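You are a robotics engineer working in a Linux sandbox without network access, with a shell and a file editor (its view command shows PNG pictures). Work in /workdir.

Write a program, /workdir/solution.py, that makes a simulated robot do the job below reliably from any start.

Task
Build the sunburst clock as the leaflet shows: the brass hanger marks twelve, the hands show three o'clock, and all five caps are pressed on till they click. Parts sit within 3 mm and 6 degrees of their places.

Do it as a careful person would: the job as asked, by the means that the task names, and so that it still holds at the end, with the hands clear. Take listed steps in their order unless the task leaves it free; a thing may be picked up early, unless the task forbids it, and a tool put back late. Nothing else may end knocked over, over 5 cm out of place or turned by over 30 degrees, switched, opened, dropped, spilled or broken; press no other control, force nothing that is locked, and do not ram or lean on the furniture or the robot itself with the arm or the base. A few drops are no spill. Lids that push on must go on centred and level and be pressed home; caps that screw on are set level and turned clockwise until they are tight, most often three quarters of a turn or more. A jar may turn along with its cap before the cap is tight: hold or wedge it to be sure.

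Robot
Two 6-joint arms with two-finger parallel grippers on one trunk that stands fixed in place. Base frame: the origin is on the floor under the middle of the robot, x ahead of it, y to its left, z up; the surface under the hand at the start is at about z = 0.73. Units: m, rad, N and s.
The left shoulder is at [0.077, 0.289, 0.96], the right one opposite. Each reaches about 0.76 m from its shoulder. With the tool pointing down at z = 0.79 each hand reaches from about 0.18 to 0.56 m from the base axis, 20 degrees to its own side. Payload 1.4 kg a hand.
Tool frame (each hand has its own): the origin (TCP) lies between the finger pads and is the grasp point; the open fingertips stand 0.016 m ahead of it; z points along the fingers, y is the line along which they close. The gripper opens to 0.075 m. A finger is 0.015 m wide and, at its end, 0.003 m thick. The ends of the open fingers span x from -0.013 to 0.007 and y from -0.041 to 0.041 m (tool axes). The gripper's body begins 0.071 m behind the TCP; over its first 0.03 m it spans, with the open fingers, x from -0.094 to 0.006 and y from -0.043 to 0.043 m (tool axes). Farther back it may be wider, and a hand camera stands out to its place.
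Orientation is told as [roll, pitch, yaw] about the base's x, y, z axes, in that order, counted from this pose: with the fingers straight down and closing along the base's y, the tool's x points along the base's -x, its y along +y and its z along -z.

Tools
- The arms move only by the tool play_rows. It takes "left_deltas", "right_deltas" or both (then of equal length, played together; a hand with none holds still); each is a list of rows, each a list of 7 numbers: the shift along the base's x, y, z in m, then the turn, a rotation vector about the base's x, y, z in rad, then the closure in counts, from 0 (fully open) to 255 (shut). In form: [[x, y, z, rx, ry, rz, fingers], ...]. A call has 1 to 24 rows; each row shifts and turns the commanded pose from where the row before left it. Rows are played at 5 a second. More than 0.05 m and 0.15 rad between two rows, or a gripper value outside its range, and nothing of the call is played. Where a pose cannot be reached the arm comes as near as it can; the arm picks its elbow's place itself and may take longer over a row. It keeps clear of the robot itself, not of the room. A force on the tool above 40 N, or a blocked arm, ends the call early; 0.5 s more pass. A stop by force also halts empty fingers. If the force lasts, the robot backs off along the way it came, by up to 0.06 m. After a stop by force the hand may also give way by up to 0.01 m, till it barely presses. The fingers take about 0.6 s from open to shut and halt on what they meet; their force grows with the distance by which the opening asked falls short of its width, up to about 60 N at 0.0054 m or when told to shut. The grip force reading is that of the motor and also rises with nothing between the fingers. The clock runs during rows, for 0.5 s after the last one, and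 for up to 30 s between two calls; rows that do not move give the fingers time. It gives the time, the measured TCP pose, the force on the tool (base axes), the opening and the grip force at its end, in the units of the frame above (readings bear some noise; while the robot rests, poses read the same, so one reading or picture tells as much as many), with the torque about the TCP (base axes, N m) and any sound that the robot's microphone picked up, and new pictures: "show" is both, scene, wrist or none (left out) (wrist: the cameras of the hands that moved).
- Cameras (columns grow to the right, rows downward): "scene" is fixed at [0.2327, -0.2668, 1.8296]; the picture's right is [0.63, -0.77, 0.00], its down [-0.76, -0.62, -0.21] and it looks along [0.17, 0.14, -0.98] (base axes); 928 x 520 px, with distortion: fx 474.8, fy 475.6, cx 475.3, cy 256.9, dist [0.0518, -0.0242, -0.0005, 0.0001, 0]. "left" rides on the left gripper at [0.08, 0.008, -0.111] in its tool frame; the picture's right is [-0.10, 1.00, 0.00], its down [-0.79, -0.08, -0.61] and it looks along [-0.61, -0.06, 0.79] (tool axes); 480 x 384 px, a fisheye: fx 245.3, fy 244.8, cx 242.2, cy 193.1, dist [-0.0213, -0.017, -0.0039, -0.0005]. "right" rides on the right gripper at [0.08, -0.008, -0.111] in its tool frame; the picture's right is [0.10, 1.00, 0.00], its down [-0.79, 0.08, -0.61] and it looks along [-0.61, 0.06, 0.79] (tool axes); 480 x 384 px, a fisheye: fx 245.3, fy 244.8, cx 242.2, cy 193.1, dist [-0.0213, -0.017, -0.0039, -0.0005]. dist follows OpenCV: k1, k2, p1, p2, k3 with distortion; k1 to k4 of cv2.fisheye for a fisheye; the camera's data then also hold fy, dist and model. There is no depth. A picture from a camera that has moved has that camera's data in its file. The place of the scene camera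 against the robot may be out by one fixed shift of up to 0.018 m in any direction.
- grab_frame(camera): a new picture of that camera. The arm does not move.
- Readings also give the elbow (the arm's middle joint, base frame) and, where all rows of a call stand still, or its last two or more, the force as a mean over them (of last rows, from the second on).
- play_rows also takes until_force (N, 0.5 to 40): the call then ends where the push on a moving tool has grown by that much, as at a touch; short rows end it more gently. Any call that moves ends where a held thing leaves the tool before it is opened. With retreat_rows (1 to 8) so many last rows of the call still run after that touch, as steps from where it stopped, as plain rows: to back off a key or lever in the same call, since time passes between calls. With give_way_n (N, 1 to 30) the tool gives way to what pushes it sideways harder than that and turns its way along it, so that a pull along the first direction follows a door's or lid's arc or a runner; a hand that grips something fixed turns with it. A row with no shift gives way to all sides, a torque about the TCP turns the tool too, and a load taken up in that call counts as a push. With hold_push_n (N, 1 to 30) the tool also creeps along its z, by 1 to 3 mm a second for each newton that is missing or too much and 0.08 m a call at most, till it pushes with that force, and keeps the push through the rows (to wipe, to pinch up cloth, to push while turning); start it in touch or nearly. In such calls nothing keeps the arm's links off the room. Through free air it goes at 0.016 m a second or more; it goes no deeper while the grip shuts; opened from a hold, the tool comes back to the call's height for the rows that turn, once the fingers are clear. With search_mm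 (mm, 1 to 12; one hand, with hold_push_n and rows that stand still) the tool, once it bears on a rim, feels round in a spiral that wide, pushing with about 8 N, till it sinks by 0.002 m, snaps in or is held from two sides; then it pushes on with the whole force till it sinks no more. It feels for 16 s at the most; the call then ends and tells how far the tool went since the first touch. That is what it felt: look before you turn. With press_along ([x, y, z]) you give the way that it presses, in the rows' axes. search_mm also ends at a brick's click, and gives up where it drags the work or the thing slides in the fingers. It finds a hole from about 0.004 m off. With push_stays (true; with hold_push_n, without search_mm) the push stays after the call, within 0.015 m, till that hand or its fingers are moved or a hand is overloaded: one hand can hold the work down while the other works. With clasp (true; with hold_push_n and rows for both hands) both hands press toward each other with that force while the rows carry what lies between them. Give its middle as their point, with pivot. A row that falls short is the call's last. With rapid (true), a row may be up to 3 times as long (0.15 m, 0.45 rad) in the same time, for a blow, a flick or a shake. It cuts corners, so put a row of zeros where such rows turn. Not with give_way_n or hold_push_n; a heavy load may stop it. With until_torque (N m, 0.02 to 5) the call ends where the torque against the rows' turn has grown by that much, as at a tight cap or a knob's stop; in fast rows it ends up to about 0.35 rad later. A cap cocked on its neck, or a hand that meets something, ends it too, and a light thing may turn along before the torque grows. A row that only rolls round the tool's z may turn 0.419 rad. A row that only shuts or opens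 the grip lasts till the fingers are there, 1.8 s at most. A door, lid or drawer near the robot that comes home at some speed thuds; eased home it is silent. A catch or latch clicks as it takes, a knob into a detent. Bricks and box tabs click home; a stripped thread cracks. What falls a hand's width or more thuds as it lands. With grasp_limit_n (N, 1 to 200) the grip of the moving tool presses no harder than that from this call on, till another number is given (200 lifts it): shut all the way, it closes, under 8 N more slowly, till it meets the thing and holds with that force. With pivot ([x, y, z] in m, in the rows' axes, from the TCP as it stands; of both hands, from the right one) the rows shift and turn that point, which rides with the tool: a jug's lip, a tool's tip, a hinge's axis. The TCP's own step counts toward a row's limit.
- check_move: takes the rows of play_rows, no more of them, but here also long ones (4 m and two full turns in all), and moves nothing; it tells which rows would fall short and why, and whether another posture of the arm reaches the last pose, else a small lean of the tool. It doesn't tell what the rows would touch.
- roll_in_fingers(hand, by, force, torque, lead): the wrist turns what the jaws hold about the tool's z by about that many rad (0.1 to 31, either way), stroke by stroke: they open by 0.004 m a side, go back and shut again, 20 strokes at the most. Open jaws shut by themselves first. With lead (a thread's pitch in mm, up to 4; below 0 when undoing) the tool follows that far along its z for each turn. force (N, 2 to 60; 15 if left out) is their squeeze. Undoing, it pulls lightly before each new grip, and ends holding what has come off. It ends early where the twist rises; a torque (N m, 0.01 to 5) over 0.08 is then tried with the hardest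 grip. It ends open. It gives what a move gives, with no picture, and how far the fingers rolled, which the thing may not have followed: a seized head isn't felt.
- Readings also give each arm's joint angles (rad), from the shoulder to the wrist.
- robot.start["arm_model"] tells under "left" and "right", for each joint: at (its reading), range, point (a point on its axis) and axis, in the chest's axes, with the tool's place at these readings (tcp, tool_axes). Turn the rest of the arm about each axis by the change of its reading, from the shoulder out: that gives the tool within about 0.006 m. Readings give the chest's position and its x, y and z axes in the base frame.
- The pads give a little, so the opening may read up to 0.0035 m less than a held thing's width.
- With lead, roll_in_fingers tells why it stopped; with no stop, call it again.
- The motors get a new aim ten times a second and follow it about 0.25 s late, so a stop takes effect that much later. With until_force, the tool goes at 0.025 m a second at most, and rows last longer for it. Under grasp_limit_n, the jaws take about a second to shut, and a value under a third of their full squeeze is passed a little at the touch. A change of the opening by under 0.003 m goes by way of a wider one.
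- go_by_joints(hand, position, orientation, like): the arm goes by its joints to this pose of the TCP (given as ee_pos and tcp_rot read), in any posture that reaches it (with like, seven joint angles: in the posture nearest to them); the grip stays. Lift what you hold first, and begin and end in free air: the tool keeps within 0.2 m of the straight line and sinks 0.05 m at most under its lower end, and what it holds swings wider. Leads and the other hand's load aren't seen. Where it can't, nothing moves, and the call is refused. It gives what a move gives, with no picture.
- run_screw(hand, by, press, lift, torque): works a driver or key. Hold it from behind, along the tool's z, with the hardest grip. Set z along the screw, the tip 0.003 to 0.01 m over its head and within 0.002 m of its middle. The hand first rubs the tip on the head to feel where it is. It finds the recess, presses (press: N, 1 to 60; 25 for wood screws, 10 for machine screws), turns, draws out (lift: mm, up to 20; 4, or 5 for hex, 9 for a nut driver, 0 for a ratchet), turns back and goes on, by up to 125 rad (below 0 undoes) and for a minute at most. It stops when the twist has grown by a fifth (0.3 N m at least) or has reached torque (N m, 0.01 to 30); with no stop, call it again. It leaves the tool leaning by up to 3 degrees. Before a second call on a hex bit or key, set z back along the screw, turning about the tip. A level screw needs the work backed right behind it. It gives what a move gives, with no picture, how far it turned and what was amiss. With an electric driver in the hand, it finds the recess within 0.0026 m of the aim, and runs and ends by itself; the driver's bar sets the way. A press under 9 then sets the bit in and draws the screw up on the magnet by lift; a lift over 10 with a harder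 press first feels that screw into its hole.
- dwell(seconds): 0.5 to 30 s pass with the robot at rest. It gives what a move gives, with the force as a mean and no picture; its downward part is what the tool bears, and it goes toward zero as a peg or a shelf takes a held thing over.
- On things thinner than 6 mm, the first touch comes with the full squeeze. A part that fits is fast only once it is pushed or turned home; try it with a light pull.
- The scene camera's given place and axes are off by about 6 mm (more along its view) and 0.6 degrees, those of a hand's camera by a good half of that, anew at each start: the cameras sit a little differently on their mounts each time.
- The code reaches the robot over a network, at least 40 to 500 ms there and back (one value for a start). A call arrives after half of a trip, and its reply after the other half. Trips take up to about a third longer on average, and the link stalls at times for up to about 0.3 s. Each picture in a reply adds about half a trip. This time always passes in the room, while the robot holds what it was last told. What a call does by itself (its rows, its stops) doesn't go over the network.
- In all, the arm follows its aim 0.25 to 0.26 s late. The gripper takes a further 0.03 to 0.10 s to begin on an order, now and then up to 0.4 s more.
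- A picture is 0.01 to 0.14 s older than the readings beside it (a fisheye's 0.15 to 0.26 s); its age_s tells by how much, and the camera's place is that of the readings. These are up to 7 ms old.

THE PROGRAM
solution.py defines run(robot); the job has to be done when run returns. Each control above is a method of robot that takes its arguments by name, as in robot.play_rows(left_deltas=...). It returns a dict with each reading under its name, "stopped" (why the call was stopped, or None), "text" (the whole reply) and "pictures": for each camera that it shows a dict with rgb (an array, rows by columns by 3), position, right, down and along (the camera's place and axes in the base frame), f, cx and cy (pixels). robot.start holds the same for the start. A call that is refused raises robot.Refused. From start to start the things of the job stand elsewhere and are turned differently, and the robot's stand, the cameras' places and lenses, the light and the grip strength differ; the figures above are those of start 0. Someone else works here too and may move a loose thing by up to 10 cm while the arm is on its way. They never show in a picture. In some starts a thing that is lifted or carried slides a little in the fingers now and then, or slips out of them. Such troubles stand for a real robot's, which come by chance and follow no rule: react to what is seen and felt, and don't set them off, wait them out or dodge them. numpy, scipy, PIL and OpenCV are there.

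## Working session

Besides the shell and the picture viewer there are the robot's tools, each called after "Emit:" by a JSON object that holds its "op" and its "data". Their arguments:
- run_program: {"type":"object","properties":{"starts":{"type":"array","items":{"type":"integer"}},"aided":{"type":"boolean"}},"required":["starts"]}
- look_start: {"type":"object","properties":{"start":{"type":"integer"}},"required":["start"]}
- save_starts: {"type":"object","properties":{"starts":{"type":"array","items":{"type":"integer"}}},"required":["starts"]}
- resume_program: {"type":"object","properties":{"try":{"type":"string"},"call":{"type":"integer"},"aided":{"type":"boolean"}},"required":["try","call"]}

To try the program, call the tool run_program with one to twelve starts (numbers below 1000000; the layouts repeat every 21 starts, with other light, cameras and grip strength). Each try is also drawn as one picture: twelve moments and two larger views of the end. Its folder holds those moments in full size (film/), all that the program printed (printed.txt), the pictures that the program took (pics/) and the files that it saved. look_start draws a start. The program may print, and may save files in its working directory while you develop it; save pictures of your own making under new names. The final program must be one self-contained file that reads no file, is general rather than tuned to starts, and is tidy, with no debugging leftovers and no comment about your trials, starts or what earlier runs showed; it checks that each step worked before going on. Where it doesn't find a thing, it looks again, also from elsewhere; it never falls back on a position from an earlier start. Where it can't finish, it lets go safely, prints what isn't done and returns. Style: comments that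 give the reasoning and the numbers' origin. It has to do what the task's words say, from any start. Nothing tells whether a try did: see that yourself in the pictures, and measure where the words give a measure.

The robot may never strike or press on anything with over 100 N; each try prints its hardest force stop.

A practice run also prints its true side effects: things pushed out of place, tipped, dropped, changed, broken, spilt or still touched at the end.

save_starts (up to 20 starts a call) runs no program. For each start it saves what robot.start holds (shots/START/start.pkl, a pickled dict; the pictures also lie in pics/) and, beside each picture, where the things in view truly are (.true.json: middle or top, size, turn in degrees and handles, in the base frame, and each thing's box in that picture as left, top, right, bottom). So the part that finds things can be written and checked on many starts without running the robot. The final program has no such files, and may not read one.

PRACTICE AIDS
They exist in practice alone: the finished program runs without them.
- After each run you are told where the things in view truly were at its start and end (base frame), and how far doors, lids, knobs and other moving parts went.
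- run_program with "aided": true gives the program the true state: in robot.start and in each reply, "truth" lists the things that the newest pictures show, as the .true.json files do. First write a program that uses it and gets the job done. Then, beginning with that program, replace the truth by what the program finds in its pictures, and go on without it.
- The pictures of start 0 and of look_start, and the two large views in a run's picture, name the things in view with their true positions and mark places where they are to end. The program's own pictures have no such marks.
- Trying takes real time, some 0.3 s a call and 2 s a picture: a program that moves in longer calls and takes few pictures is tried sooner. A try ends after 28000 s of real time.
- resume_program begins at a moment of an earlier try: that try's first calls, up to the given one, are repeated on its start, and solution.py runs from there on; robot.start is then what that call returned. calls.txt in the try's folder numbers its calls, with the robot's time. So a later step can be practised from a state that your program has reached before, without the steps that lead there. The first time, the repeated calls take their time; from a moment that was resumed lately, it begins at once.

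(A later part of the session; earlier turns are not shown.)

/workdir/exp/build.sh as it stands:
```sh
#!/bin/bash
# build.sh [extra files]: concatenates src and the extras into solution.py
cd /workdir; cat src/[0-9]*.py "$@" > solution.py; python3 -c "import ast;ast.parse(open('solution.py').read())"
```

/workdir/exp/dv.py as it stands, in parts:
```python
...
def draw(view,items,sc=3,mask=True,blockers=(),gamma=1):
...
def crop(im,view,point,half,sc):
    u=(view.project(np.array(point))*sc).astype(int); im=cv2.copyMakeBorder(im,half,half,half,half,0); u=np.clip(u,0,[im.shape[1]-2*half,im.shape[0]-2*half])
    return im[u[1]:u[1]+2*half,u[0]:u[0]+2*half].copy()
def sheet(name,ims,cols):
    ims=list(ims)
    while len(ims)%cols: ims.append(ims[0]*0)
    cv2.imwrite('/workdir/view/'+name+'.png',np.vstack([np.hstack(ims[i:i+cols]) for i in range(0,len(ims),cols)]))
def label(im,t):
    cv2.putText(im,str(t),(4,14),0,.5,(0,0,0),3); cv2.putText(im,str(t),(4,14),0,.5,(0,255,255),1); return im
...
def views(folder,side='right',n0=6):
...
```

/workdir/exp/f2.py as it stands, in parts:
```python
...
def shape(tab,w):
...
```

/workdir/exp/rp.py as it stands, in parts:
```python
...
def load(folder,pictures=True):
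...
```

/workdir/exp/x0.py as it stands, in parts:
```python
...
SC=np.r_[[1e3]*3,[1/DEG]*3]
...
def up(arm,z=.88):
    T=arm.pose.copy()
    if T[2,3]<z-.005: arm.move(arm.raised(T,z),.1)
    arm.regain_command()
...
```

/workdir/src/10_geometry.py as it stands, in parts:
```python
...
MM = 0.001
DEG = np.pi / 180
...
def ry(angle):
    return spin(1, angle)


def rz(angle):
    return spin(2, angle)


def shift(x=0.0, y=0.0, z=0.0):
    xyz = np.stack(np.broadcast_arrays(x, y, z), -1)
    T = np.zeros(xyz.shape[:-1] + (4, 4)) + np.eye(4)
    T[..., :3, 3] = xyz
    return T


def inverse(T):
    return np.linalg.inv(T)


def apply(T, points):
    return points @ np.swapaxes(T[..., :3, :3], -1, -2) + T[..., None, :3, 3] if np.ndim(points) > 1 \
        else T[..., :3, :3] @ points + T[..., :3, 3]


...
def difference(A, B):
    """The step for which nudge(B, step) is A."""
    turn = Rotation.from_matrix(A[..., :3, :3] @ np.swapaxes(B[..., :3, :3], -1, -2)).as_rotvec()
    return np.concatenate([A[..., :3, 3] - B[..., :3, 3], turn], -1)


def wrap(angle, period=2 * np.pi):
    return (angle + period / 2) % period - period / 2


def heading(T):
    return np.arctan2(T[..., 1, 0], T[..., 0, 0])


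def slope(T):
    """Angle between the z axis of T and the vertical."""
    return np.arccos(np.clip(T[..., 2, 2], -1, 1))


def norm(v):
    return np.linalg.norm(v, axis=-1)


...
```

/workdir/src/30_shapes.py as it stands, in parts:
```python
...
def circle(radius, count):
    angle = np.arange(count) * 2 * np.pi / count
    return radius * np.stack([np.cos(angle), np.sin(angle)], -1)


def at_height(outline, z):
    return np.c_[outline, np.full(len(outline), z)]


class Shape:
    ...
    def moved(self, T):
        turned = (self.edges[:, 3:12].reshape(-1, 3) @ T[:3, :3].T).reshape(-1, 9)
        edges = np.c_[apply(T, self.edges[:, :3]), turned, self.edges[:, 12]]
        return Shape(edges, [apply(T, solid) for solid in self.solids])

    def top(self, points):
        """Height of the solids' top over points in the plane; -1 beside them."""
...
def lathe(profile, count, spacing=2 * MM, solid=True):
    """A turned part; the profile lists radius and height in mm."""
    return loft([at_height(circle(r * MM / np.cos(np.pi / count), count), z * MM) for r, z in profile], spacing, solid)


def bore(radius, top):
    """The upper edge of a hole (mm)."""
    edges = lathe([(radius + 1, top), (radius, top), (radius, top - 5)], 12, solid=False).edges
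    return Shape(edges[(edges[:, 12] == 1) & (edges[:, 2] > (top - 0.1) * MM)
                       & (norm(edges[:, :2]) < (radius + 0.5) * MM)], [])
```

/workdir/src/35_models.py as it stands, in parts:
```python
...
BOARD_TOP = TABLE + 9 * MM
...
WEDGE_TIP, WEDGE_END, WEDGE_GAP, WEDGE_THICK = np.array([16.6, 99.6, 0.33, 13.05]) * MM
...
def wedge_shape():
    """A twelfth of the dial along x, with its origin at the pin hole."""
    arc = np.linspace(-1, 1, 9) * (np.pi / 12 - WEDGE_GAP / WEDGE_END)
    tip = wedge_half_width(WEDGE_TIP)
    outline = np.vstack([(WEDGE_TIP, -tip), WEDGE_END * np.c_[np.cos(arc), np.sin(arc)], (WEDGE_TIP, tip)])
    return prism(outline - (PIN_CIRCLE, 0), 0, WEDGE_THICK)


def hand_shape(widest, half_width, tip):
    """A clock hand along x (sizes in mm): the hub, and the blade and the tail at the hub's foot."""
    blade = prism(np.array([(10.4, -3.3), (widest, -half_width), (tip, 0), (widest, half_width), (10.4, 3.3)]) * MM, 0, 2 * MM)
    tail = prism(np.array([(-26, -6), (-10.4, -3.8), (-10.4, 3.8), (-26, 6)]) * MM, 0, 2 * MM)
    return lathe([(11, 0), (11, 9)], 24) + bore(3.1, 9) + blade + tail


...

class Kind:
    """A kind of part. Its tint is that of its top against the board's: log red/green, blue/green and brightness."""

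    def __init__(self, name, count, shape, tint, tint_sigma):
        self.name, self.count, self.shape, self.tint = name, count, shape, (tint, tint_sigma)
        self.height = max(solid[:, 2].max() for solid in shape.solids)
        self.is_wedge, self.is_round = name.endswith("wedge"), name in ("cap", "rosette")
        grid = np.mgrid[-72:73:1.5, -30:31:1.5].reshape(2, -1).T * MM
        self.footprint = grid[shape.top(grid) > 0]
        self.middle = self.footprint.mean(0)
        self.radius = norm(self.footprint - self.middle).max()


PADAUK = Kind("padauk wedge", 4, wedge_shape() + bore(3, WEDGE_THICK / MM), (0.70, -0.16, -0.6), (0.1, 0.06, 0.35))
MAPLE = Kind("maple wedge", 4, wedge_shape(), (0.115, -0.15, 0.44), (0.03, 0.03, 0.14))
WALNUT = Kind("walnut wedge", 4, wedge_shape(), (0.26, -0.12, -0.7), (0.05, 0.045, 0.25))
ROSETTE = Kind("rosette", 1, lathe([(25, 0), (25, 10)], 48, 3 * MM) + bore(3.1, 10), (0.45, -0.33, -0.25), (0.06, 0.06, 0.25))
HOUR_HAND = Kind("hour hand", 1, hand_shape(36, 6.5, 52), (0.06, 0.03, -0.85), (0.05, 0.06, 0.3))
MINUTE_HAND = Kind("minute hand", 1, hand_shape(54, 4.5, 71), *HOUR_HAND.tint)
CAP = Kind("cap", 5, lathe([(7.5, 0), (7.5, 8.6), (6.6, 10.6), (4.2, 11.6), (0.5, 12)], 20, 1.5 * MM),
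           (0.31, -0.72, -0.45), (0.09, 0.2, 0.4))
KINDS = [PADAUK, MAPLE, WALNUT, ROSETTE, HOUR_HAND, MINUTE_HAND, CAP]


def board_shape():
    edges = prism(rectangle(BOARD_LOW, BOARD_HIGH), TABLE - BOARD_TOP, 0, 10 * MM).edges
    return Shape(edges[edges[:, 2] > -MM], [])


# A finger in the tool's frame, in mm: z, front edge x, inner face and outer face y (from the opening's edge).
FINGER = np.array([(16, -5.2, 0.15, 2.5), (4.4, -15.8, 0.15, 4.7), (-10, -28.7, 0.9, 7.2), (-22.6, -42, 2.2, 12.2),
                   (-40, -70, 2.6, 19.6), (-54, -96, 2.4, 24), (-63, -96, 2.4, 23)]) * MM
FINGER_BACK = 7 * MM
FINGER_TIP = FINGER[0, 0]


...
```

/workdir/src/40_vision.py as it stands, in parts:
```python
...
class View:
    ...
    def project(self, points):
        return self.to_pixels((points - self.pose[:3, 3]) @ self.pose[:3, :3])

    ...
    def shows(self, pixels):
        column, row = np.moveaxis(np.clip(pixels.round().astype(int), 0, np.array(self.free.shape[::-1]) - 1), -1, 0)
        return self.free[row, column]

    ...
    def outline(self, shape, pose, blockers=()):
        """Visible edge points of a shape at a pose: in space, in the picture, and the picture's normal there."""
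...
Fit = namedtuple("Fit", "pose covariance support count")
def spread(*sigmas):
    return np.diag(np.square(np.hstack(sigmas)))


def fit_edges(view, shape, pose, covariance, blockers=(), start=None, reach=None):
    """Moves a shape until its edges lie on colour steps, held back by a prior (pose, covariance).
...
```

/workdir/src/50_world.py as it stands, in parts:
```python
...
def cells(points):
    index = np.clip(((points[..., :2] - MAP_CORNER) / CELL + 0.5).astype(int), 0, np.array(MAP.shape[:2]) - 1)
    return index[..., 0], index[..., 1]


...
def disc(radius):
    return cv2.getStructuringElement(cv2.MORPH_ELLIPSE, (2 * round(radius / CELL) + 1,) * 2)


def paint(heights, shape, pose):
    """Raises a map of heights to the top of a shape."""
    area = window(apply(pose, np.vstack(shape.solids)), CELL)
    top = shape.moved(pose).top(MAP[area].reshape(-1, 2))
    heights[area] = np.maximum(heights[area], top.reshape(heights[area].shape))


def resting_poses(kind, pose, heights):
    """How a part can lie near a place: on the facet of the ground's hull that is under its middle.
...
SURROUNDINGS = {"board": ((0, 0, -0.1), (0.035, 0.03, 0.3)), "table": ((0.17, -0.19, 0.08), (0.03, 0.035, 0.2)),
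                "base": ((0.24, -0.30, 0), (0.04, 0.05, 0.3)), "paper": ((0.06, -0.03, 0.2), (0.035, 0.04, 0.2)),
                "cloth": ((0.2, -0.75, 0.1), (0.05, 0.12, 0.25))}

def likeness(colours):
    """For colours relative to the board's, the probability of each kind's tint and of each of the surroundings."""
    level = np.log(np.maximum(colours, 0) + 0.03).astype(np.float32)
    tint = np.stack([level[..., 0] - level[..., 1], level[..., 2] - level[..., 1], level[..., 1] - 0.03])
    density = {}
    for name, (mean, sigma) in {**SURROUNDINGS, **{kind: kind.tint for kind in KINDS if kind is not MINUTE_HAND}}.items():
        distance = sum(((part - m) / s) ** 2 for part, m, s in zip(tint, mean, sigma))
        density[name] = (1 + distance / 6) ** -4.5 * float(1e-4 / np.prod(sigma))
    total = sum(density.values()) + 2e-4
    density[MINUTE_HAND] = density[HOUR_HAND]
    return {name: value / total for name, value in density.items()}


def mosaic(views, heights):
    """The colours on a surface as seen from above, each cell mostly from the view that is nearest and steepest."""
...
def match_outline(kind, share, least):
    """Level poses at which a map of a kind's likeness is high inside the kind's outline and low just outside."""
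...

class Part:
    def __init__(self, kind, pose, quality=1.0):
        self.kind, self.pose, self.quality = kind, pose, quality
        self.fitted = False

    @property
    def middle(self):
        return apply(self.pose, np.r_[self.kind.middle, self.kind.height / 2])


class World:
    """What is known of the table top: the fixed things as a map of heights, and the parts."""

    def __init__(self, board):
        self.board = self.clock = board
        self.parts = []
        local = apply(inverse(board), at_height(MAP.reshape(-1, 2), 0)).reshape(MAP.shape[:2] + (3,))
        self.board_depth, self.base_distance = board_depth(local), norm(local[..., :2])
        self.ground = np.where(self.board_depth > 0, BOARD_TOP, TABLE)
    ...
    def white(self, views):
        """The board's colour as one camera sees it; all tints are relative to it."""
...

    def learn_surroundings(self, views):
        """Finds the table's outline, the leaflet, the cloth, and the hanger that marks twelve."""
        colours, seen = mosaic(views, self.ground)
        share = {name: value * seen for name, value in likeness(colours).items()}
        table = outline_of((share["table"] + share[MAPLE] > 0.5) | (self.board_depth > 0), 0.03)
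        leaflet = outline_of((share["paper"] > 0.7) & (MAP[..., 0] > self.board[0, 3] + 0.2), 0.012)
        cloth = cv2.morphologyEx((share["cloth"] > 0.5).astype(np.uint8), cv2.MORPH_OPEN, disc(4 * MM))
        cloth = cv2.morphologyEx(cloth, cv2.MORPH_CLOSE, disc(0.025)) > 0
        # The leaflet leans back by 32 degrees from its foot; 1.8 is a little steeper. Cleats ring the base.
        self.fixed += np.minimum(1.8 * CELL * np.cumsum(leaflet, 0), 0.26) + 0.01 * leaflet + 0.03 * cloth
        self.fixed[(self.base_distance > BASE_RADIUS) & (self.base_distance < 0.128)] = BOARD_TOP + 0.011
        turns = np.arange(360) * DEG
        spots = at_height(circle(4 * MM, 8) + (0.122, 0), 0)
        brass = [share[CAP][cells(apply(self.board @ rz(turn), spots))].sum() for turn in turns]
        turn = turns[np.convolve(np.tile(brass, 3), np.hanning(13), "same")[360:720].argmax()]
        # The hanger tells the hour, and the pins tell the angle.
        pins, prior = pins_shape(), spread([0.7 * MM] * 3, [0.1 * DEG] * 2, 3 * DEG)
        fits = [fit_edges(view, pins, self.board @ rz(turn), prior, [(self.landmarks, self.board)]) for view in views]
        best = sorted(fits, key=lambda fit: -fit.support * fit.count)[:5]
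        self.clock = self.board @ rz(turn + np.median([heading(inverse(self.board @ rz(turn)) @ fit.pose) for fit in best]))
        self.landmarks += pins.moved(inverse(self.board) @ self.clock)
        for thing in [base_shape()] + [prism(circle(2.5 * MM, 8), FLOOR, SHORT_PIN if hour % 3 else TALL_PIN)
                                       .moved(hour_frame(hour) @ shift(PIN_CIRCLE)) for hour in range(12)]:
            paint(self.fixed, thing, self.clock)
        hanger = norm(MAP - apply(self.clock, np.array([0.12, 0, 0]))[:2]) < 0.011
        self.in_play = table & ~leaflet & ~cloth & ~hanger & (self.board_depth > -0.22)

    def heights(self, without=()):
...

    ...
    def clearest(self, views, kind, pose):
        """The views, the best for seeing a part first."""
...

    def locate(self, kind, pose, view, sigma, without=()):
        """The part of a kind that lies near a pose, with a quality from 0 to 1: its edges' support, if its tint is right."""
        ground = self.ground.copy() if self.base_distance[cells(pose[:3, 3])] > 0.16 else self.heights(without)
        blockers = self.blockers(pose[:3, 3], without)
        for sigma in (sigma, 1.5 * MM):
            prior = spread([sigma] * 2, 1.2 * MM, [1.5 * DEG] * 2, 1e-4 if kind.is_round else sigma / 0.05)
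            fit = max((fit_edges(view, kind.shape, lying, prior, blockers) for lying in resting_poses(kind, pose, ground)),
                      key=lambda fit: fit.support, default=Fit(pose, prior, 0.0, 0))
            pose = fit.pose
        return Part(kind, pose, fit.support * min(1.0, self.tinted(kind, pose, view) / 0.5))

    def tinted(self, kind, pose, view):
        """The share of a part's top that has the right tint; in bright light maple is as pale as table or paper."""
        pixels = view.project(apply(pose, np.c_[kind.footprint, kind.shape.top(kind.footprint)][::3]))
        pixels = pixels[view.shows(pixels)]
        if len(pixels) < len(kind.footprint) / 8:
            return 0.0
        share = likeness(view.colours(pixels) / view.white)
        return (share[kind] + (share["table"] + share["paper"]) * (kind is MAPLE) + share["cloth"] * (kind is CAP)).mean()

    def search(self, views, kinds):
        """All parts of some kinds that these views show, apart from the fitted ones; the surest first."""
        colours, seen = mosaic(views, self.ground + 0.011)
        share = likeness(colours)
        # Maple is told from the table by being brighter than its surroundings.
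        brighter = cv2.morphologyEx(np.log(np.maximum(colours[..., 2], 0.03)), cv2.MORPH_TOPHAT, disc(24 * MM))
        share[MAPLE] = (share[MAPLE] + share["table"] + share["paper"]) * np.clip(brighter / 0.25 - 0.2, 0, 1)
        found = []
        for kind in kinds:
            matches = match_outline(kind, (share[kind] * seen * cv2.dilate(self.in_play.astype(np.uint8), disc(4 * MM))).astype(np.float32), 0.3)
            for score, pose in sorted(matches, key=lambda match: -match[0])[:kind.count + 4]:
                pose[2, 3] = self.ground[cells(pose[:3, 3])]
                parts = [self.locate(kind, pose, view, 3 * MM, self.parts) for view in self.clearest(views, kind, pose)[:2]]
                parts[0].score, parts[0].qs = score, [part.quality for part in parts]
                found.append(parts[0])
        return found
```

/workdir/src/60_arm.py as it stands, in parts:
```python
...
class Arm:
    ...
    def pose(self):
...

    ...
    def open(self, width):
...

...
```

```bash
cd /workdir/exp; cat > d4.py <<'E'
from dv import *
ims=[]
for f in ('011_start5','011_start9'):
    L,R,V,board=views(f)
    for name,kind in (('rosette',ROSETTE),('cap',CAP),('hour',HOUR_HAND),('minute',MINUTE_HAND)):
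        C=[]
        for v in V:
            for t in v.truth:
                if name in t['name'] and v.shows(v.project(np.array(t['centre']))): C.append((norm(v.pose[:3,3]-t['centre']),v,t))
        C.sort(key=lambda c:c[0])
        for d,v,t in C[:2 if name in('rosette','cap') else 1]:
            T=shift(*t['centre'])@rz(t['yaw']*DEG)@shift(-{'hour':.013,'minute':.0225}.get(name,0),0,-kind.height/2)
            if 'hand' in t['name']: T[2,3]=.746
            ft=fit_edges(v,kind.shape,T,spread([2*MM]*2,.5*MM,[.3*DEG]*3))
            print(f,name,t['size'],t['centre'],t['tilt'],'d %.2f sup %.2f'%(d,ft.support),difference(ft.pose,T)*SC)
            sc=8 if name=='cap' else 4 if name=='rosette' else 3
            ims.append(crop(draw(v,[(kind.shape,ft.pose)],sc,False,gamma=.7),v,t['centre'],170,sc))
sheet('m',ims,4)
E
OMP_NUM_THREADS=1 python3 d4.py
```

```text
011_start5 rosette [0.05, 0.05, 0.01] [0.297, -0.274, 0.735] 0 d 0.16 sup 0.51 [ 2.82  1.1  -0.66  0.03 -0.02  0.  ]
011_start5 rosette [0.05, 0.05, 0.01] [0.297, -0.274, 0.735] 0 d 0.17 sup 0.65 [ 2.66  1.39 -0.78 -0.02  0.02 -0.01]
011_start5 cap [0.015, 0.015, 0.012] [0.543, 0.054, 0.745] 0 d 0.15 sup 0.79 [ 1.3   1.25 -0.32 -0.02  0.01  0.  ]
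011_start5 cap [0.015, 0.015, 0.012] [0.543, 0.054, 0.745] 0 d 0.33 sup 0.80 [-0.31  0.08 -0.12 -0.    0.   -0.  ]
011_start5 hour [0.078, 0.022, 0.009] [0.565, -0.418, 0.75] 0 d 0.14 sup 0.62 [-0.36 -0.59 -0.32 -0.05 -0.05  0.25]
011_start5 minute [0.097, 0.022, 0.009] [0.597, -0.518, 0.75] 0 d 0.16 sup 0.63 [-0.2  -0.07 -0.38 -0.26  0.03  0.15]
011_start9 rosette [0.05, 0.05, 0.01] [0.659, -0.193, 0.735] 0 d 0.15 sup 0.45 [-1.24  1.07 -1.35  0.05  0.23 -0.  ]
011_start9 rosette [0.05, 0.05, 0.01] [0.659, -0.193, 0.735] 0 d 0.32 sup 0.41 [-0.15  0.87 -0.46 -0.05  0.03 -0.  ]
011_start9 cap [0.015, 0.015, 0.012] [0.664, -0.078, 0.736] 0 d 0.21 sup 0.60 [-0.38  2.12  0.19 -0.03  0.02 -0.  ]
011_start9 cap [0.015, 0.015, 0.012] [0.664, -0.078, 0.736] 0 d 0.38 sup 0.49 [-0.78 -0.09 -0.02  0.   -0.01 -0.  ]
011_start9 hour [0.078, 0.022, 0.009] [0.565, -0.418, 0.75] 0 d 0.15 sup 0.57 [-0.13  0.39 -0.46 -0.24 -0.    0.39]
011_start9 minute [0.097, 0.022, 0.009] [0.597, -0.518, 0.75] 0 d 0.16 sup 0.54 [ 0.53  0.96 -0.57 -0.15  0.02  0.17]
```

View /workdir/view/m.png

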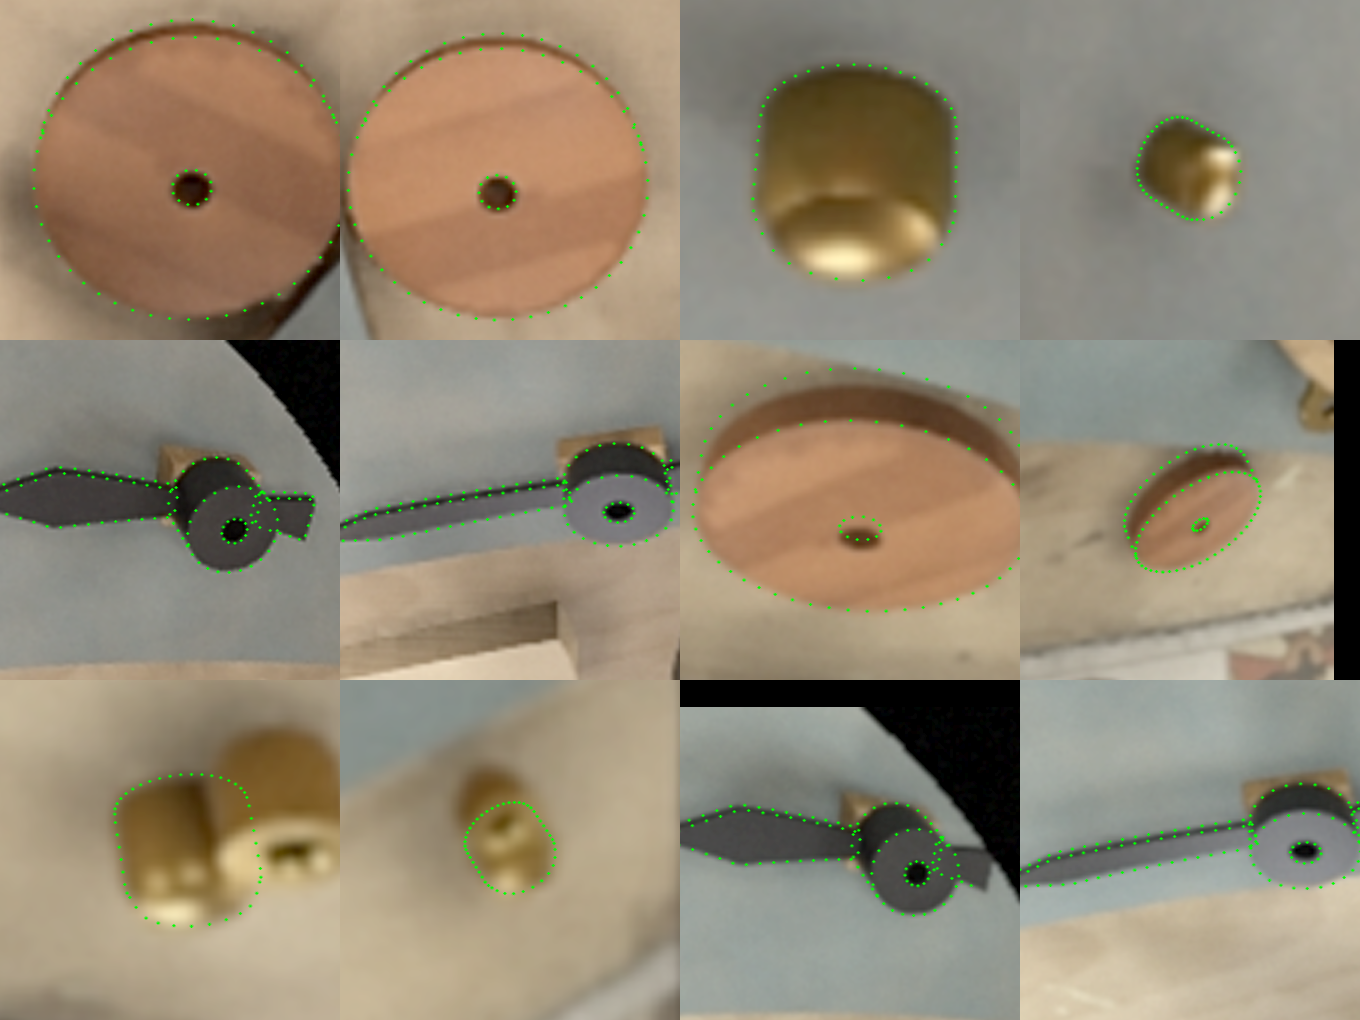

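```bash
cd /workdir/exp; cat > d5.py <<'E'
from dv import *
from scipy.optimize import minimize
OUT=pickle.load(open('c1.pkl','rb')); SH={10:(0,-.1),12:(0,-.05),18:(-.05,-.1)}
D={'rosette':[],'cap':[]}
for s,o in OUT.items():
    M=o['board']@inverse(shift(.463,-.19,BOARD_TOP)@shift(*SH.get(s,(0,0))))
    for side in('right','left'):
        for v in o[side][1]:
            for t in o['truth']:
                for n in D:
                    c=apply(M,np.array(t['centre']))
                    if n in t['name'] and t['tilt']==0 and norm(v.pose[:3,3]-c)<.33 and v.shows(v.project(c+at_height(circle(.03,8),0))).all(): D[n].append((v,shift(c[0],c[1],t['centre'][2]-t['size'][2]/2)))
for f in ('011_start5','011_start9'):
    L,R,V,board=views(f)
    for v in V[22:]:
        for t in v.truth:
            for n in D:
                c=np.array(t['centre'])
                if n in t['name'] and norm(v.pose[:3,3]-c)<.2 and v.shows(v.project(c)): D[n]+=[(v,shift(c[0],c[1],c[2]-t['size'][2]/2))]*2
print({n:len(d) for n,d in D.items()})
def sc(n,sh): return np.mean([fit_edges(v,sh,T,spread([1.5*MM]*2,.2*MM,[.1*DEG]*3)).support for v,T in D[n][::1 if n=='cap' else 2]])
for r in (24.6,25):
  for z1 in (8,9,10):
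    print(r,z1,[round(sc('rosette',lathe([(r,z0),(r,z1)],48,3*MM)+bore(3.1,z1)),3) for z0 in (0,1,2,3)])
for r in (7.1,7.4):
  for prof in ([(r,8.6),(6.6,10.6),(4.2,11.6),(.5,12)],[(r,9.5),(5,11.2),(.5,12)],[(r,10),(5,11.5),(.5,12)],[(r,9),(5,10.6),(.5,11.4)],[(r,8),(5,10.5),(.5,12)]):
    print(prof,round(sc('cap',lathe([(r,0)]+prof,20,1.5*MM)),3))
E
OMP_NUM_THREADS=1 python3 d5.py
```

```text
{'rosette': 14, 'cap': 17}
24.6 8 [np.float64(0.507), np.float64(0.532), np.float64(0.49), np.float64(0.446)]
24.6 9 [np.float64(0.55), np.float64(0.559), np.float64(0.587), np.float64(0.551)]
24.6 10 [np.float64(0.549), np.float64(0.577), np.float64(0.588), np.float64(0.626)]
25 8 [np.float64(0.612), np.float64(0.649), np.float64(0.616), np.float64(0.563)]
25 9 [np.float64(0.576), np.float64(0.598), np.float64(0.648), np.float64(0.631)]
25 10 [np.float64(0.501), np.float64(0.534), np.float64(0.557), np.float64(0.61)]
[(7.1, 8.6), (6.6, 10.6), (4.2, 11.6), (0.5, 12)] 0.663
[(7.1, 9.5), (5, 11.2), (0.5, 12)] 0.76
[(7.1, 10), (5, 11.5), (0.5, 12)] 0.631
[(7.1, 9), (5, 10.6), (0.5, 11.4)] 0.761
[(7.1, 8), (5, 10.5), (0.5, 12)] 0.733
[(7.4, 8.6), (6.6, 10.6), (4.2, 11.6), (0.5, 12)] 0.761
[(7.4, 9.5), (5, 11.2), (0.5, 12)] 0.583
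[(7.4, 10), (5, 11.5), (0.5, 12)] 0.56
[(7.4, 9), (5, 10.6), (0.5, 11.4)] 0.606
[(7.4, 8), (5, 10.5), (0.5, 12)] 0.779
```

```bash
cd /workdir/exp; cat > d6.py <<'E'
exec(open('d5.py').read().split("def sc(")[0])
G={}
for v,T in D['rosette']: G.setdefault(tuple(T[:3,3].round(4)),{})[id(v)]=(v,T)
for z1,r in ((8,25.1),(9,24.9),(10,24.7)):
    sh=lathe([(r,z1-7),(r,z1)],48,3*MM)+bore(3.1,z1); out=[]
    for g in G.values():
        F=[fit_edges(v,sh,T,spread([2*MM]*2,.05*MM,[.1*DEG]*3)) for v,T in g.values()]
        d=np.array([difference(f.pose,T)[:2]*1e3 for f,(v,T) in zip(F,g.values())]); u=np.array([(v.pose[:2,3]-T[:2,3])/(v.pose[2,3]-T[2,3]) for v,T in g.values()])
        out.append((len(F),round(np.mean([f.support for f in F]),2),round(float(((d-d.mean(0))*(u-u.mean(0))).sum()/max(1e-9,((u-u.mean(0))**2).sum())),1),round(float((d*u).sum()/(u*u).sum()),1)))
    print(z1,r,[tuple(map(float,o)) for o in out])
S=sorted(D['rosette'],key=lambda a:(a[0].pose[2,3]-a[1][2,3])/norm(a[0].pose[:3,3]-a[1][:3,3]))
S=list({id(v):(v,T) for v,T in S}.values())
sheet('m',[crop(draw(v,[],6,False,gamma=.8),v,T[:3,3],200,6) for v,T in S[:3]],3)
E
OMP_NUM_THREADS=1 python3 d6.py
```

```text
{'rosette': 14, 'cap': 17}
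8 25.1 [(1.0, 0.62, 0.0, 0.2), (1.0, 0.59, 0.0, -0.5), (2.0, 0.72, 0.4, 0.7), (2.0, 0.64, 0.1, -0.0), (3.0, 0.68, -0.5, -4.4), (1.0, 0.63, 0.0, -0.1)]
9 24.9 [(1.0, 0.63, 0.0, 1.3), (1.0, 0.6, 0.0, 0.6), (2.0, 0.71, 1.9, 1.7), (2.0, 0.65, 1.2, 1.1), (3.0, 0.68, 0.5, -3.3), (1.0, 0.58, 0.0, 0.9)]
10 24.7 [(1.0, 0.64, 0.0, 2.4), (1.0, 0.61, 0.0, 1.6), (2.0, 0.7, 3.4, 2.7), (2.0, 0.66, 2.3, 2.1), (3.0, 0.67, 1.6, -2.2), (1.0, 0.52, 0.0, 1.9)]
```

```bash
cd /workdir; python3 - <<'E'
import re
p='src/35_models.py'; s=open(p).read()
s=s.replace("lathe([(25, 0), (25, 10)], 48, 3 * MM) + bore(3.1, 10)","lathe([(25, 1), (25, 8.2)], 48, 3 * MM) + bore(3.1, 8.2)")
s=s.replace("lathe([(7.5, 0), (7.5, 8.6), (6.6, 10.6), (4.2, 11.6), (0.5, 12)], 20, 1.5 * MM)","lathe([(7.3, 0), (7.3, 8.5), (5, 10.7), (0.5, 11.8)], 20, 1.5 * MM)")
s=s.replace("self.middle = self.footprint.mean(0)","self.middle = np.average(self.footprint, 0, shape.top(self.footprint))")
open(p,'w').write(s)
E
exp/build.sh; cd exp; cat > d7.py <<'E'
from dv import *
OUT=pickle.load(open('c1.pkl','rb')); ims=[]
for s in map(int,sys.argv[1:]):
    o=OUT[s]; W=World(o['board']); VV=[]
    for side in('right','left'):
        V=o[side][1]; VV+=V
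        for v in V: v.white=1
        w=W.white(V)
        for v in V: v.white=w
    W.learn_surroundings(VV); col,seen=mosaic(VV,W.ground+.008); sh=likeness(col)
    a=(np.clip(col*.55,0,1)*255).astype(np.uint8)[:,:,::-1].copy(); b=np.dstack([W.in_play*.3,sh[CAP],sh['cloth']]); b=(b*255).astype(np.uint8)
    ims.append(label(np.hstack([a[30:330,60:640][::-1,::-1],b[30:330,60:640][::-1,::-1]]).copy(),s))
sheet('m',ims,1)
E
OMP_NUM_THREADS=1 python3 d7.py 2 7 16 19
```

```text
(no output)
```

View /workdir/view/m.png

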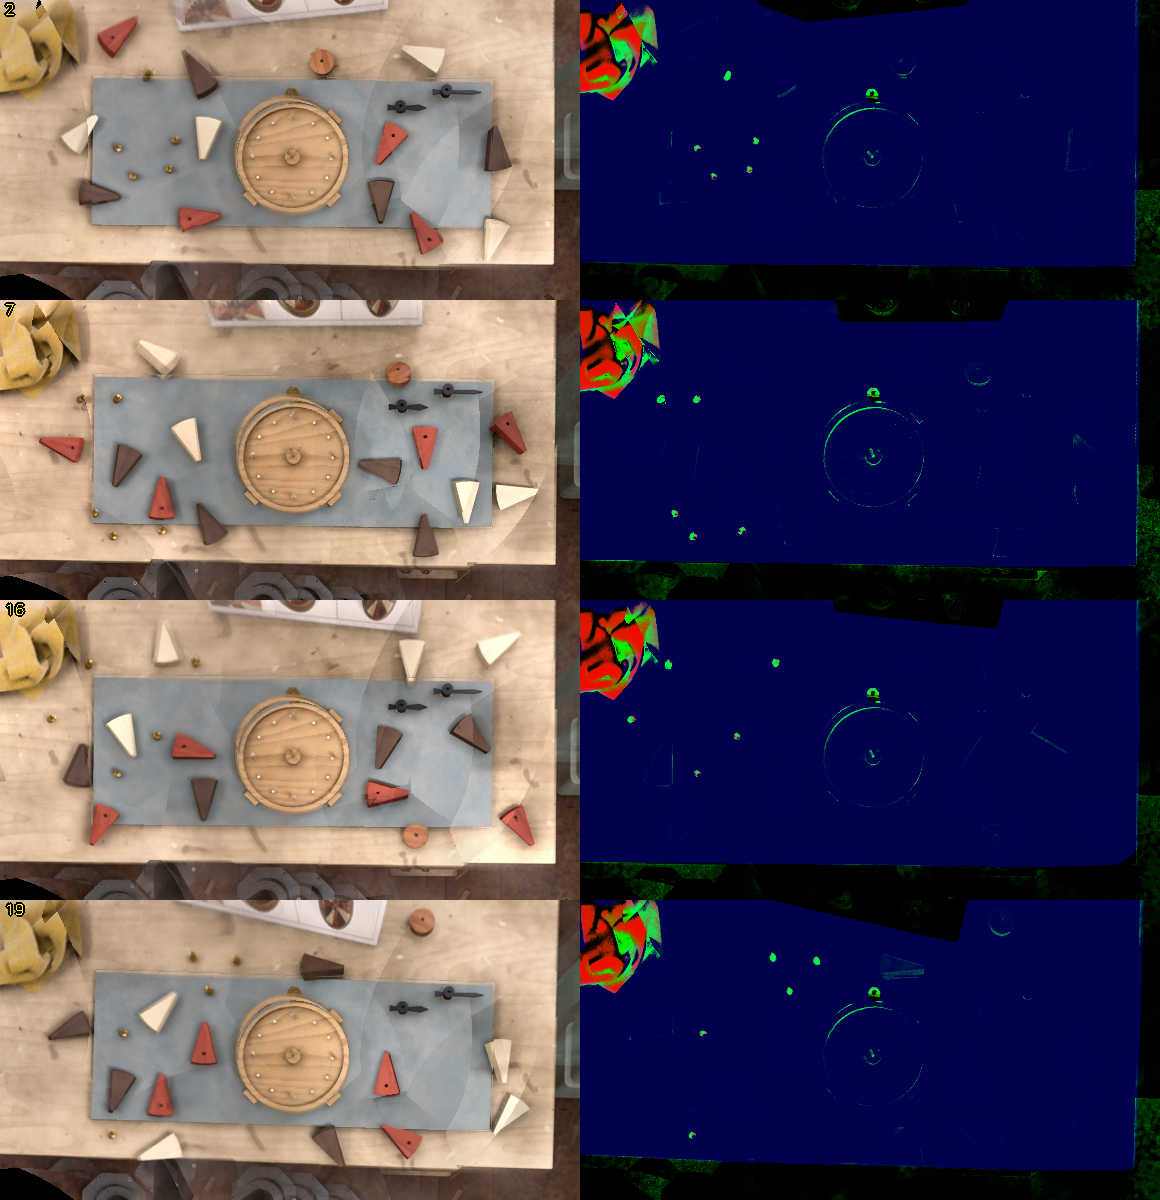

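```bash
cd /workdir; python3 - <<'E'
p='src/35_models.py'; s=open(p).read()
a=s.index('class Kind:'); b=s.index('def board_shape')
s=s[:a]+'''class Kind:
    """A kind of part in one posture. Its tint is that of its top against the board's, with the tint's spread:
    log red/green, log blue/green and log brightness. `upright` is the same part the right way up."""

    def __init__(self, name, count, shape, tint, is_round=False, upright=None):
        self.name, self.count, self.shape, self.tint, self.is_round = name, count, shape, tint, is_round
        self.upright, self.postures = upright or self, []
        self.upright.postures.append(self)
        self.corners = np.vstack(shape.solids)
        self.height = self.corners[:, 2].max()
        grid = np.mgrid[-72:73:1.5, -30:31:1.5].reshape(2, -1).T * MM
        self.footprint = grid[shape.top(grid) > 0]
        self.tops = np.c_[self.footprint, shape.top(self.footprint)]
        self.middle = np.average(self.footprint, 0, self.tops[:, 2])
        self.radius = norm(self.footprint - self.middle).max()


PADAUK = Kind("padauk wedge", 4, wedge_shape() + bore(3, WEDGE_THICK / MM), ((0.70, -0.16, -0.6), (0.1, 0.06, 0.35)))
MAPLE = Kind("maple wedge", 4, wedge_shape(), ((0.115, -0.15, 0.44), (0.03, 0.03, 0.14)))
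WALNUT = Kind("walnut wedge", 4, wedge_shape(), ((0.26, -0.12, -0.7), (0.05, 0.045, 0.25)))
ROSETTE = Kind("rosette", 1, lathe([(25, 1), (25, 8.2)], 48, 3 * MM) + bore(3.1, 8.2),
               ((0.45, -0.33, -0.25), (0.06, 0.06, 0.25)), is_round=True)
HOUR_HAND = Kind("hour hand", 1, hand_shape(36, 6.5, 52), ((0.06, 0.03, -0.85), (0.05, 0.06, 0.3)))
MINUTE_HAND = Kind("minute hand", 1, hand_shape(54, 4.5, 71), HOUR_HAND.tint)
CAP = Kind("cap", 5, lathe([(7.3, 0), (7.3, 8.5), (5, 10.7), (0.5, 11.8)], 20, 1.5 * MM),
           ((0.31, -0.72, -0.45), (0.09, 0.2, 0.4)), is_round=True)
UPTURNED_CAP = Kind("upturned cap", 0, CAP.shape.moved(shift(z=CAP.height) @ ry(np.pi)) + bore(3, CAP.height / MM),
                    CAP.tint, is_round=True, upright=CAP)
LYING_CAP = Kind("lying cap", 0, CAP.shape.moved(shift(-CAP.height / 2, 0, 7.3 * MM) @ ry(np.pi / 2)), CAP.tint, upright=CAP)
WEDGES, HANDS = [PADAUK, MAPLE, WALNUT], [HOUR_HAND, MINUTE_HAND]
KINDS = WEDGES + [ROSETTE] + HANDS + [CAP]
BLOCK = 7 * MM  # the hands are delivered on blocks of this height


'''+s[b:]
open(p,'w').write(s)

p='src/50_world.py'; s=open(p).read()
s=s.replace('''                "base": ((0.24, -0.30, 0), (0.04, 0.05, 0.3)), "paper": ((0.06, -0.03, 0.2), (0.035, 0.04, 0.2)),
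                "cloth": ((0.2, -0.75, 0.1), (0.05, 0.12, 0.25))}''','''                "base": ((0.24, -0.30, 0), (0.04, 0.05, 0.3)), "paper": ((0.06, -0.03, 0.2), (0.035, 0.04, 0.2)),
                "gleam": ((0.2, -0.75, 0.1), (0.05, 0.12, 0.25))}''')
s=s.replace('''    density[MINUTE_HAND] = density[HOUR_HAND]
''','''    density[MINUTE_HAND] = density[HOUR_HAND]
    density[CAP] = density[CAP] + density.pop("gleam")
''')
s=s.replace('''        cloth = cv2.morphologyEx((share["cloth"] > 0.5).astype(np.uint8), cv2.MORPH_OPEN, disc(4 * MM))
        cloth = cv2.morphologyEx(cloth, cv2.MORPH_CLOSE, disc(0.025)) > 0
''','''        # The cloth has the colour of brass, but is wider than any cap.
        cloth = cv2.morphologyEx((share[CAP] > 0.5).astype(np.uint8), cv2.MORPH_OPEN, disc(12 * MM))
        cloth = cv2.morphologyEx(cloth, cv2.MORPH_CLOSE, disc(0.03)) > 0
''')
a=s.index('class Part:'); b=s.index('class World')
s=s[:a]+'''class Part:
    def __init__(self, kind, pose, quality=1.0):
        self.kind, self.pose, self.quality = kind, pose, quality
        self.fitted, self.failures = False, 0

    @property
    def middle(self):
        return apply(self.pose, np.r_[self.kind.middle, self.kind.height / 2])

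    def overlap(self, other):
        """The share of this part's volume that another part claims too."""
        inner = apply(inverse(other.pose) @ self.pose, self.kind.tops[::3] * (1, 1, 0.5))
        return ((other.kind.shape.top(inner[:, :2]) > inner[:, 2]) & (inner[:, 2] > -MM)).mean()


'''+s[b:]
a=s.index('    def locate(')
s=s[:a]+'''    def locate(self, kind, pose, view, sigma, without=()):
        """The part of a kind that lies near a pose, with a quality from 0 to 1: its edges' support, if its tint is right."""
        ground = self.ground if self.base_distance[cells(pose[:3, 3])] > 0.16 else self.heights(without)
        blockers = self.blockers(pose[:3, 3], without)
        for sigma in (sigma, 1.5 * MM):
            prior = spread([sigma] * 2, 1.2 * MM, [1.5 * DEG] * 2, 1e-4 if kind.is_round else sigma / kind.radius)
            poses = resting_poses(kind, pose, ground)
            poses += [shift(z=BLOCK) @ lying for lying in poses if kind in HANDS]
            fit = max((fit_edges(view, kind.shape, lying, prior, blockers) for lying in poses),
                      key=lambda fit: fit.support, default=Fit(pose, prior, 0.0, 0))
            pose = fit.pose
        return Part(kind, pose, fit.support * min(1.0, (self.tinted(kind, pose, view) or 0) / 0.5))

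    def tinted(self, kind, pose, view, least=0.4):
        """The share of a part's top that has the right tint, or None if too little of it is in the picture."""
        pixels = view.project(apply(pose, kind.tops[::3]))
        shown = view.shows(pixels)
        if shown.mean() < least:
            return None
        share = likeness(view.colours(pixels[shown]) / view.white)
        # In bright light maple is as pale as table or paper.
        return (share[kind.upright] + (share["table"] + share["paper"]) * (kind is MAPLE)).mean()

    def missing(self, kind):
        return kind.count - sum(part.kind.upright is kind for part in self.parts)

    def search(self, views, least):
        """Adds the parts that aren't known yet, as far as these views show them with the least quality."""
        surface = self.ground.copy()
        for part in self.parts:
            if part.fitted:
                paint(surface, part.kind.shape, part.pose)
        colours, seen = mosaic(views, surface + 0.01)
        share = likeness(colours)
        # Maple is told from the table by being brighter than its surroundings.
        brighter = cv2.morphologyEx(np.log(np.maximum(colours[..., 2], 0.03)), cv2.MORPH_TOPHAT, disc(24 * MM))
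        share[MAPLE] = (share[MAPLE] + share["table"] + share["paper"]) * np.clip(brighter / 0.25 - 0.2, 0, 1)
        found = []
        for kind in filter(self.missing, KINDS):
            taken = np.zeros(surface.shape)
            for part in self.parts:
                if part.kind.tint is kind.tint:
                    paint(taken, part.kind.shape, part.pose)
            open_ground = seen & self.in_play & (cv2.dilate(taken, disc(2 * MM)) == 0)
            matches = match_outline(kind, (share[kind] * open_ground).astype(np.float32), 0.27)
            for _, pose in sorted(matches, key=lambda match: -match[0])[:self.missing(kind) + 4]:
                pose[2, 3] = surface[cells(pose[:3, 3])]
                parts = [self.locate(kind, pose, view, 3 * MM) for view in self.clearest(views, kind, pose)[:2]]
                parts[0].quality = np.mean([part.quality for part in parts])
                found.append(parts[0])
        for part in sorted(found, key=lambda part: -part.quality):
            clash = max((max(part.overlap(other), other.overlap(part)) for other in self.parts
                         if norm(other.middle - part.middle) < 0.1), default=0)
            trace("   found", part.kind.name, part.middle * 1e3, round(part.quality, 2), round(clash, 2))  #DBG
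            if part.quality > least and clash < 0.3 and self.missing(part.kind):
                self.parts.append(part)
'''
s=s.replace("self.in_play = table & ~leaflet & ~cloth & ~hanger & (self.board_depth > -0.22)","self.in_play = table & ~leaflet & ~cloth & ~hanger & (self.board_depth > -0.3)")
open(p,'w').write(s)
E
cat > exp/dbg.py <<'E'


# ---- development only
import os,sys
np.set_printoptions(precision=1,suppress=True,linewidth=200)
LOGF=open('log.txt','w') if '_start' in os.getcwd() else None
STATE={}
SC=np.r_[[1e3]*3,[1/DEG]*3]
def trace(*a):
    r=STATE.get('robot')
    if LOGF or STATE.get('loud'): print(*(['%d|%d'%(r.calls,r.clock)] if r else []),*[round(float(x),2) if isinstance(x,(float,np.floating)) else x for x in a],file=LOGF or sys.stdout,flush=True)
def snap(view,name,items=(),point=None,half=100,sc=3):
    if not LOGF: return
    im=cv2.resize(np.ascontiguousarray(view.rgb[:,:,::-1]),None,fx=sc,fy=sc,interpolation=cv2.INTER_CUBIC)
    for sh,T,bl in items:
        for u in view.outline(sh,T,bl)[1]: cv2.circle(im,tuple(np.round(((u+.5)*sc-.5)*8).astype(int).tolist()),6,(0,255,0),-1,cv2.LINE_AA,3)
    u=np.clip((view.project(np.array(point))*sc).astype(int),half*sc,[im.shape[1]-half*sc,im.shape[0]-half*sc]); h=half*sc
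    os.makedirs('s',exist_ok=True); cv2.imwrite('s/%04d_%s.jpg'%(STATE['robot'].calls,name),im[u[1]-h:u[1]+h,u[0]-h:u[0]+h])
E
exp/build.sh exp/dbg.py; cd exp; sed -i "s/^exec(open.*x0.py.*$/LM=board_shape()+base_shape()+pins_shape()/" dv.py; cat > d3.py <<'E'
from dv import *
OUT=pickle.load(open('c1.pkl','rb')); SH={10:(0,-.1),12:(0,-.05),18:(-.05,-.1)}; WW={}
for s in OUT:
    o=OUT[s]; W=World(o['board']); VV=[]; t=time.process_time()
    for side in('right','left'):
        V=o[side][1]; VV+=V
        for v in V: v.white=1
        w=W.white(V)
        for v in V: v.white=w
    W.learn_surroundings(VV); W.search(VV,.35); txt='%d t%.0f'%(s,time.process_time()-t)
    M=shift(.463,-.19,BOARD_TOP)@shift(*SH.get(s,(0,0)))@inverse(W.board)
    for k in KINDS:
        txt+=' |'+k.name[:2]
        for p in W.parts:
            if p.kind is not k: continue
            c=apply(M@p.pose,np.array([{HOUR_HAND:.013,MINUTE_HAND:.0225}.get(k,-.022*(k in WEDGES)),0,k.height/2])); T=[t for t in o['truth'] if k.name.split()[0] in t['name'] and norm(c-t['centre'])<.012]
            txt+=' %s%d'%('' if T or k is CAP else '?',p.quality*100)
            if T:
                e=norm(c-T[0]['centre'])*1e3; dy=0 if k.is_round else wrap(heading(M@p.pose)-T[0]['yaw']*DEG)/DEG; dt=slope(p.pose)/DEG-T[0]['tilt']%180
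                if e>2.5 or abs(dy)>2 or abs(dt)>3: txt+='(%.0f,%.0f,%.0f)'%(e,dy,dt)
    print(txt); WW[s]=(W.board,W.clock,W.fixed,W.in_play,[(p.kind.name,p.pose) for p in W.parts],{side:o[side][0] for side in('right','left')})
pickle.dump(WW,open('worlds.pkl','wb'))
E
OMP_NUM_THREADS=1 python3 d3.py
```

```text
2 t6 |pa 88 83 82 81 |ma 87 84 79 72 |wa 87 86 86 75(3,0,1) |ro 67 |ho 67 |mi 67 |ca 79 73 57 49 37
4 t6 |pa 88 86 85 83 |ma 92 82 81(3,-0,2) 80(3,-1,5) |wa 90 90 88 81(1,-0,-4) |ro 65 |ho 66 |mi 71 |ca 86 85 82 79 67
5 t6 |pa 91 89 86 82 |ma 92 87 79 73 |wa 88 84 78 75(1,0,4) |ro 72 |ho 64 |mi 70 |ca 84 75 73 73 49
7 t5 |pa 90 85 85 79 |ma 85 81 77 42(5,7,-10) |wa 89 84 82 76 |ro 68 |ho 66 |mi 70 |ca 89 81 76 66 63
10 t5 |pa 88 83 81 81 |ma 86 80 80 80(3,0,1) |wa 86 85 84 84 |ro 65 |ho 64(7,-2,3) |mi 44 |ca 76 76 70 62 59
12 t5 |pa 87 84 83 72 |ma 89 86 79(3,-0,5) 71 |wa 83 76(4,1,17) 70 44(4,-6,-8) |ro 68 |ho 62 |mi 65(6,-1,2) |ca 80 78 71 70 70
16 t4 |pa 86 85 85 70 |ma 82 82 77 70 |wa 89 88 85 82 |ro 68 |ho 65 |mi 67 |ca 68 62 57 38(4,0,0)
18 t4 |pa 87 82 72 72 |ma 95 92 84 79(3,1,2) |wa 90 85 84 66 |ro 59 |ho 74 |mi 68 |ca 85 82 81 79 67
19 t4 |pa 90 86 76(3,-1,3) 72 |ma 87 77(2,0,5) 75 71 |wa 79 79 76 69 |ro 76 |ho 64 |mi 66 |ca 70 66 66 65 49
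```

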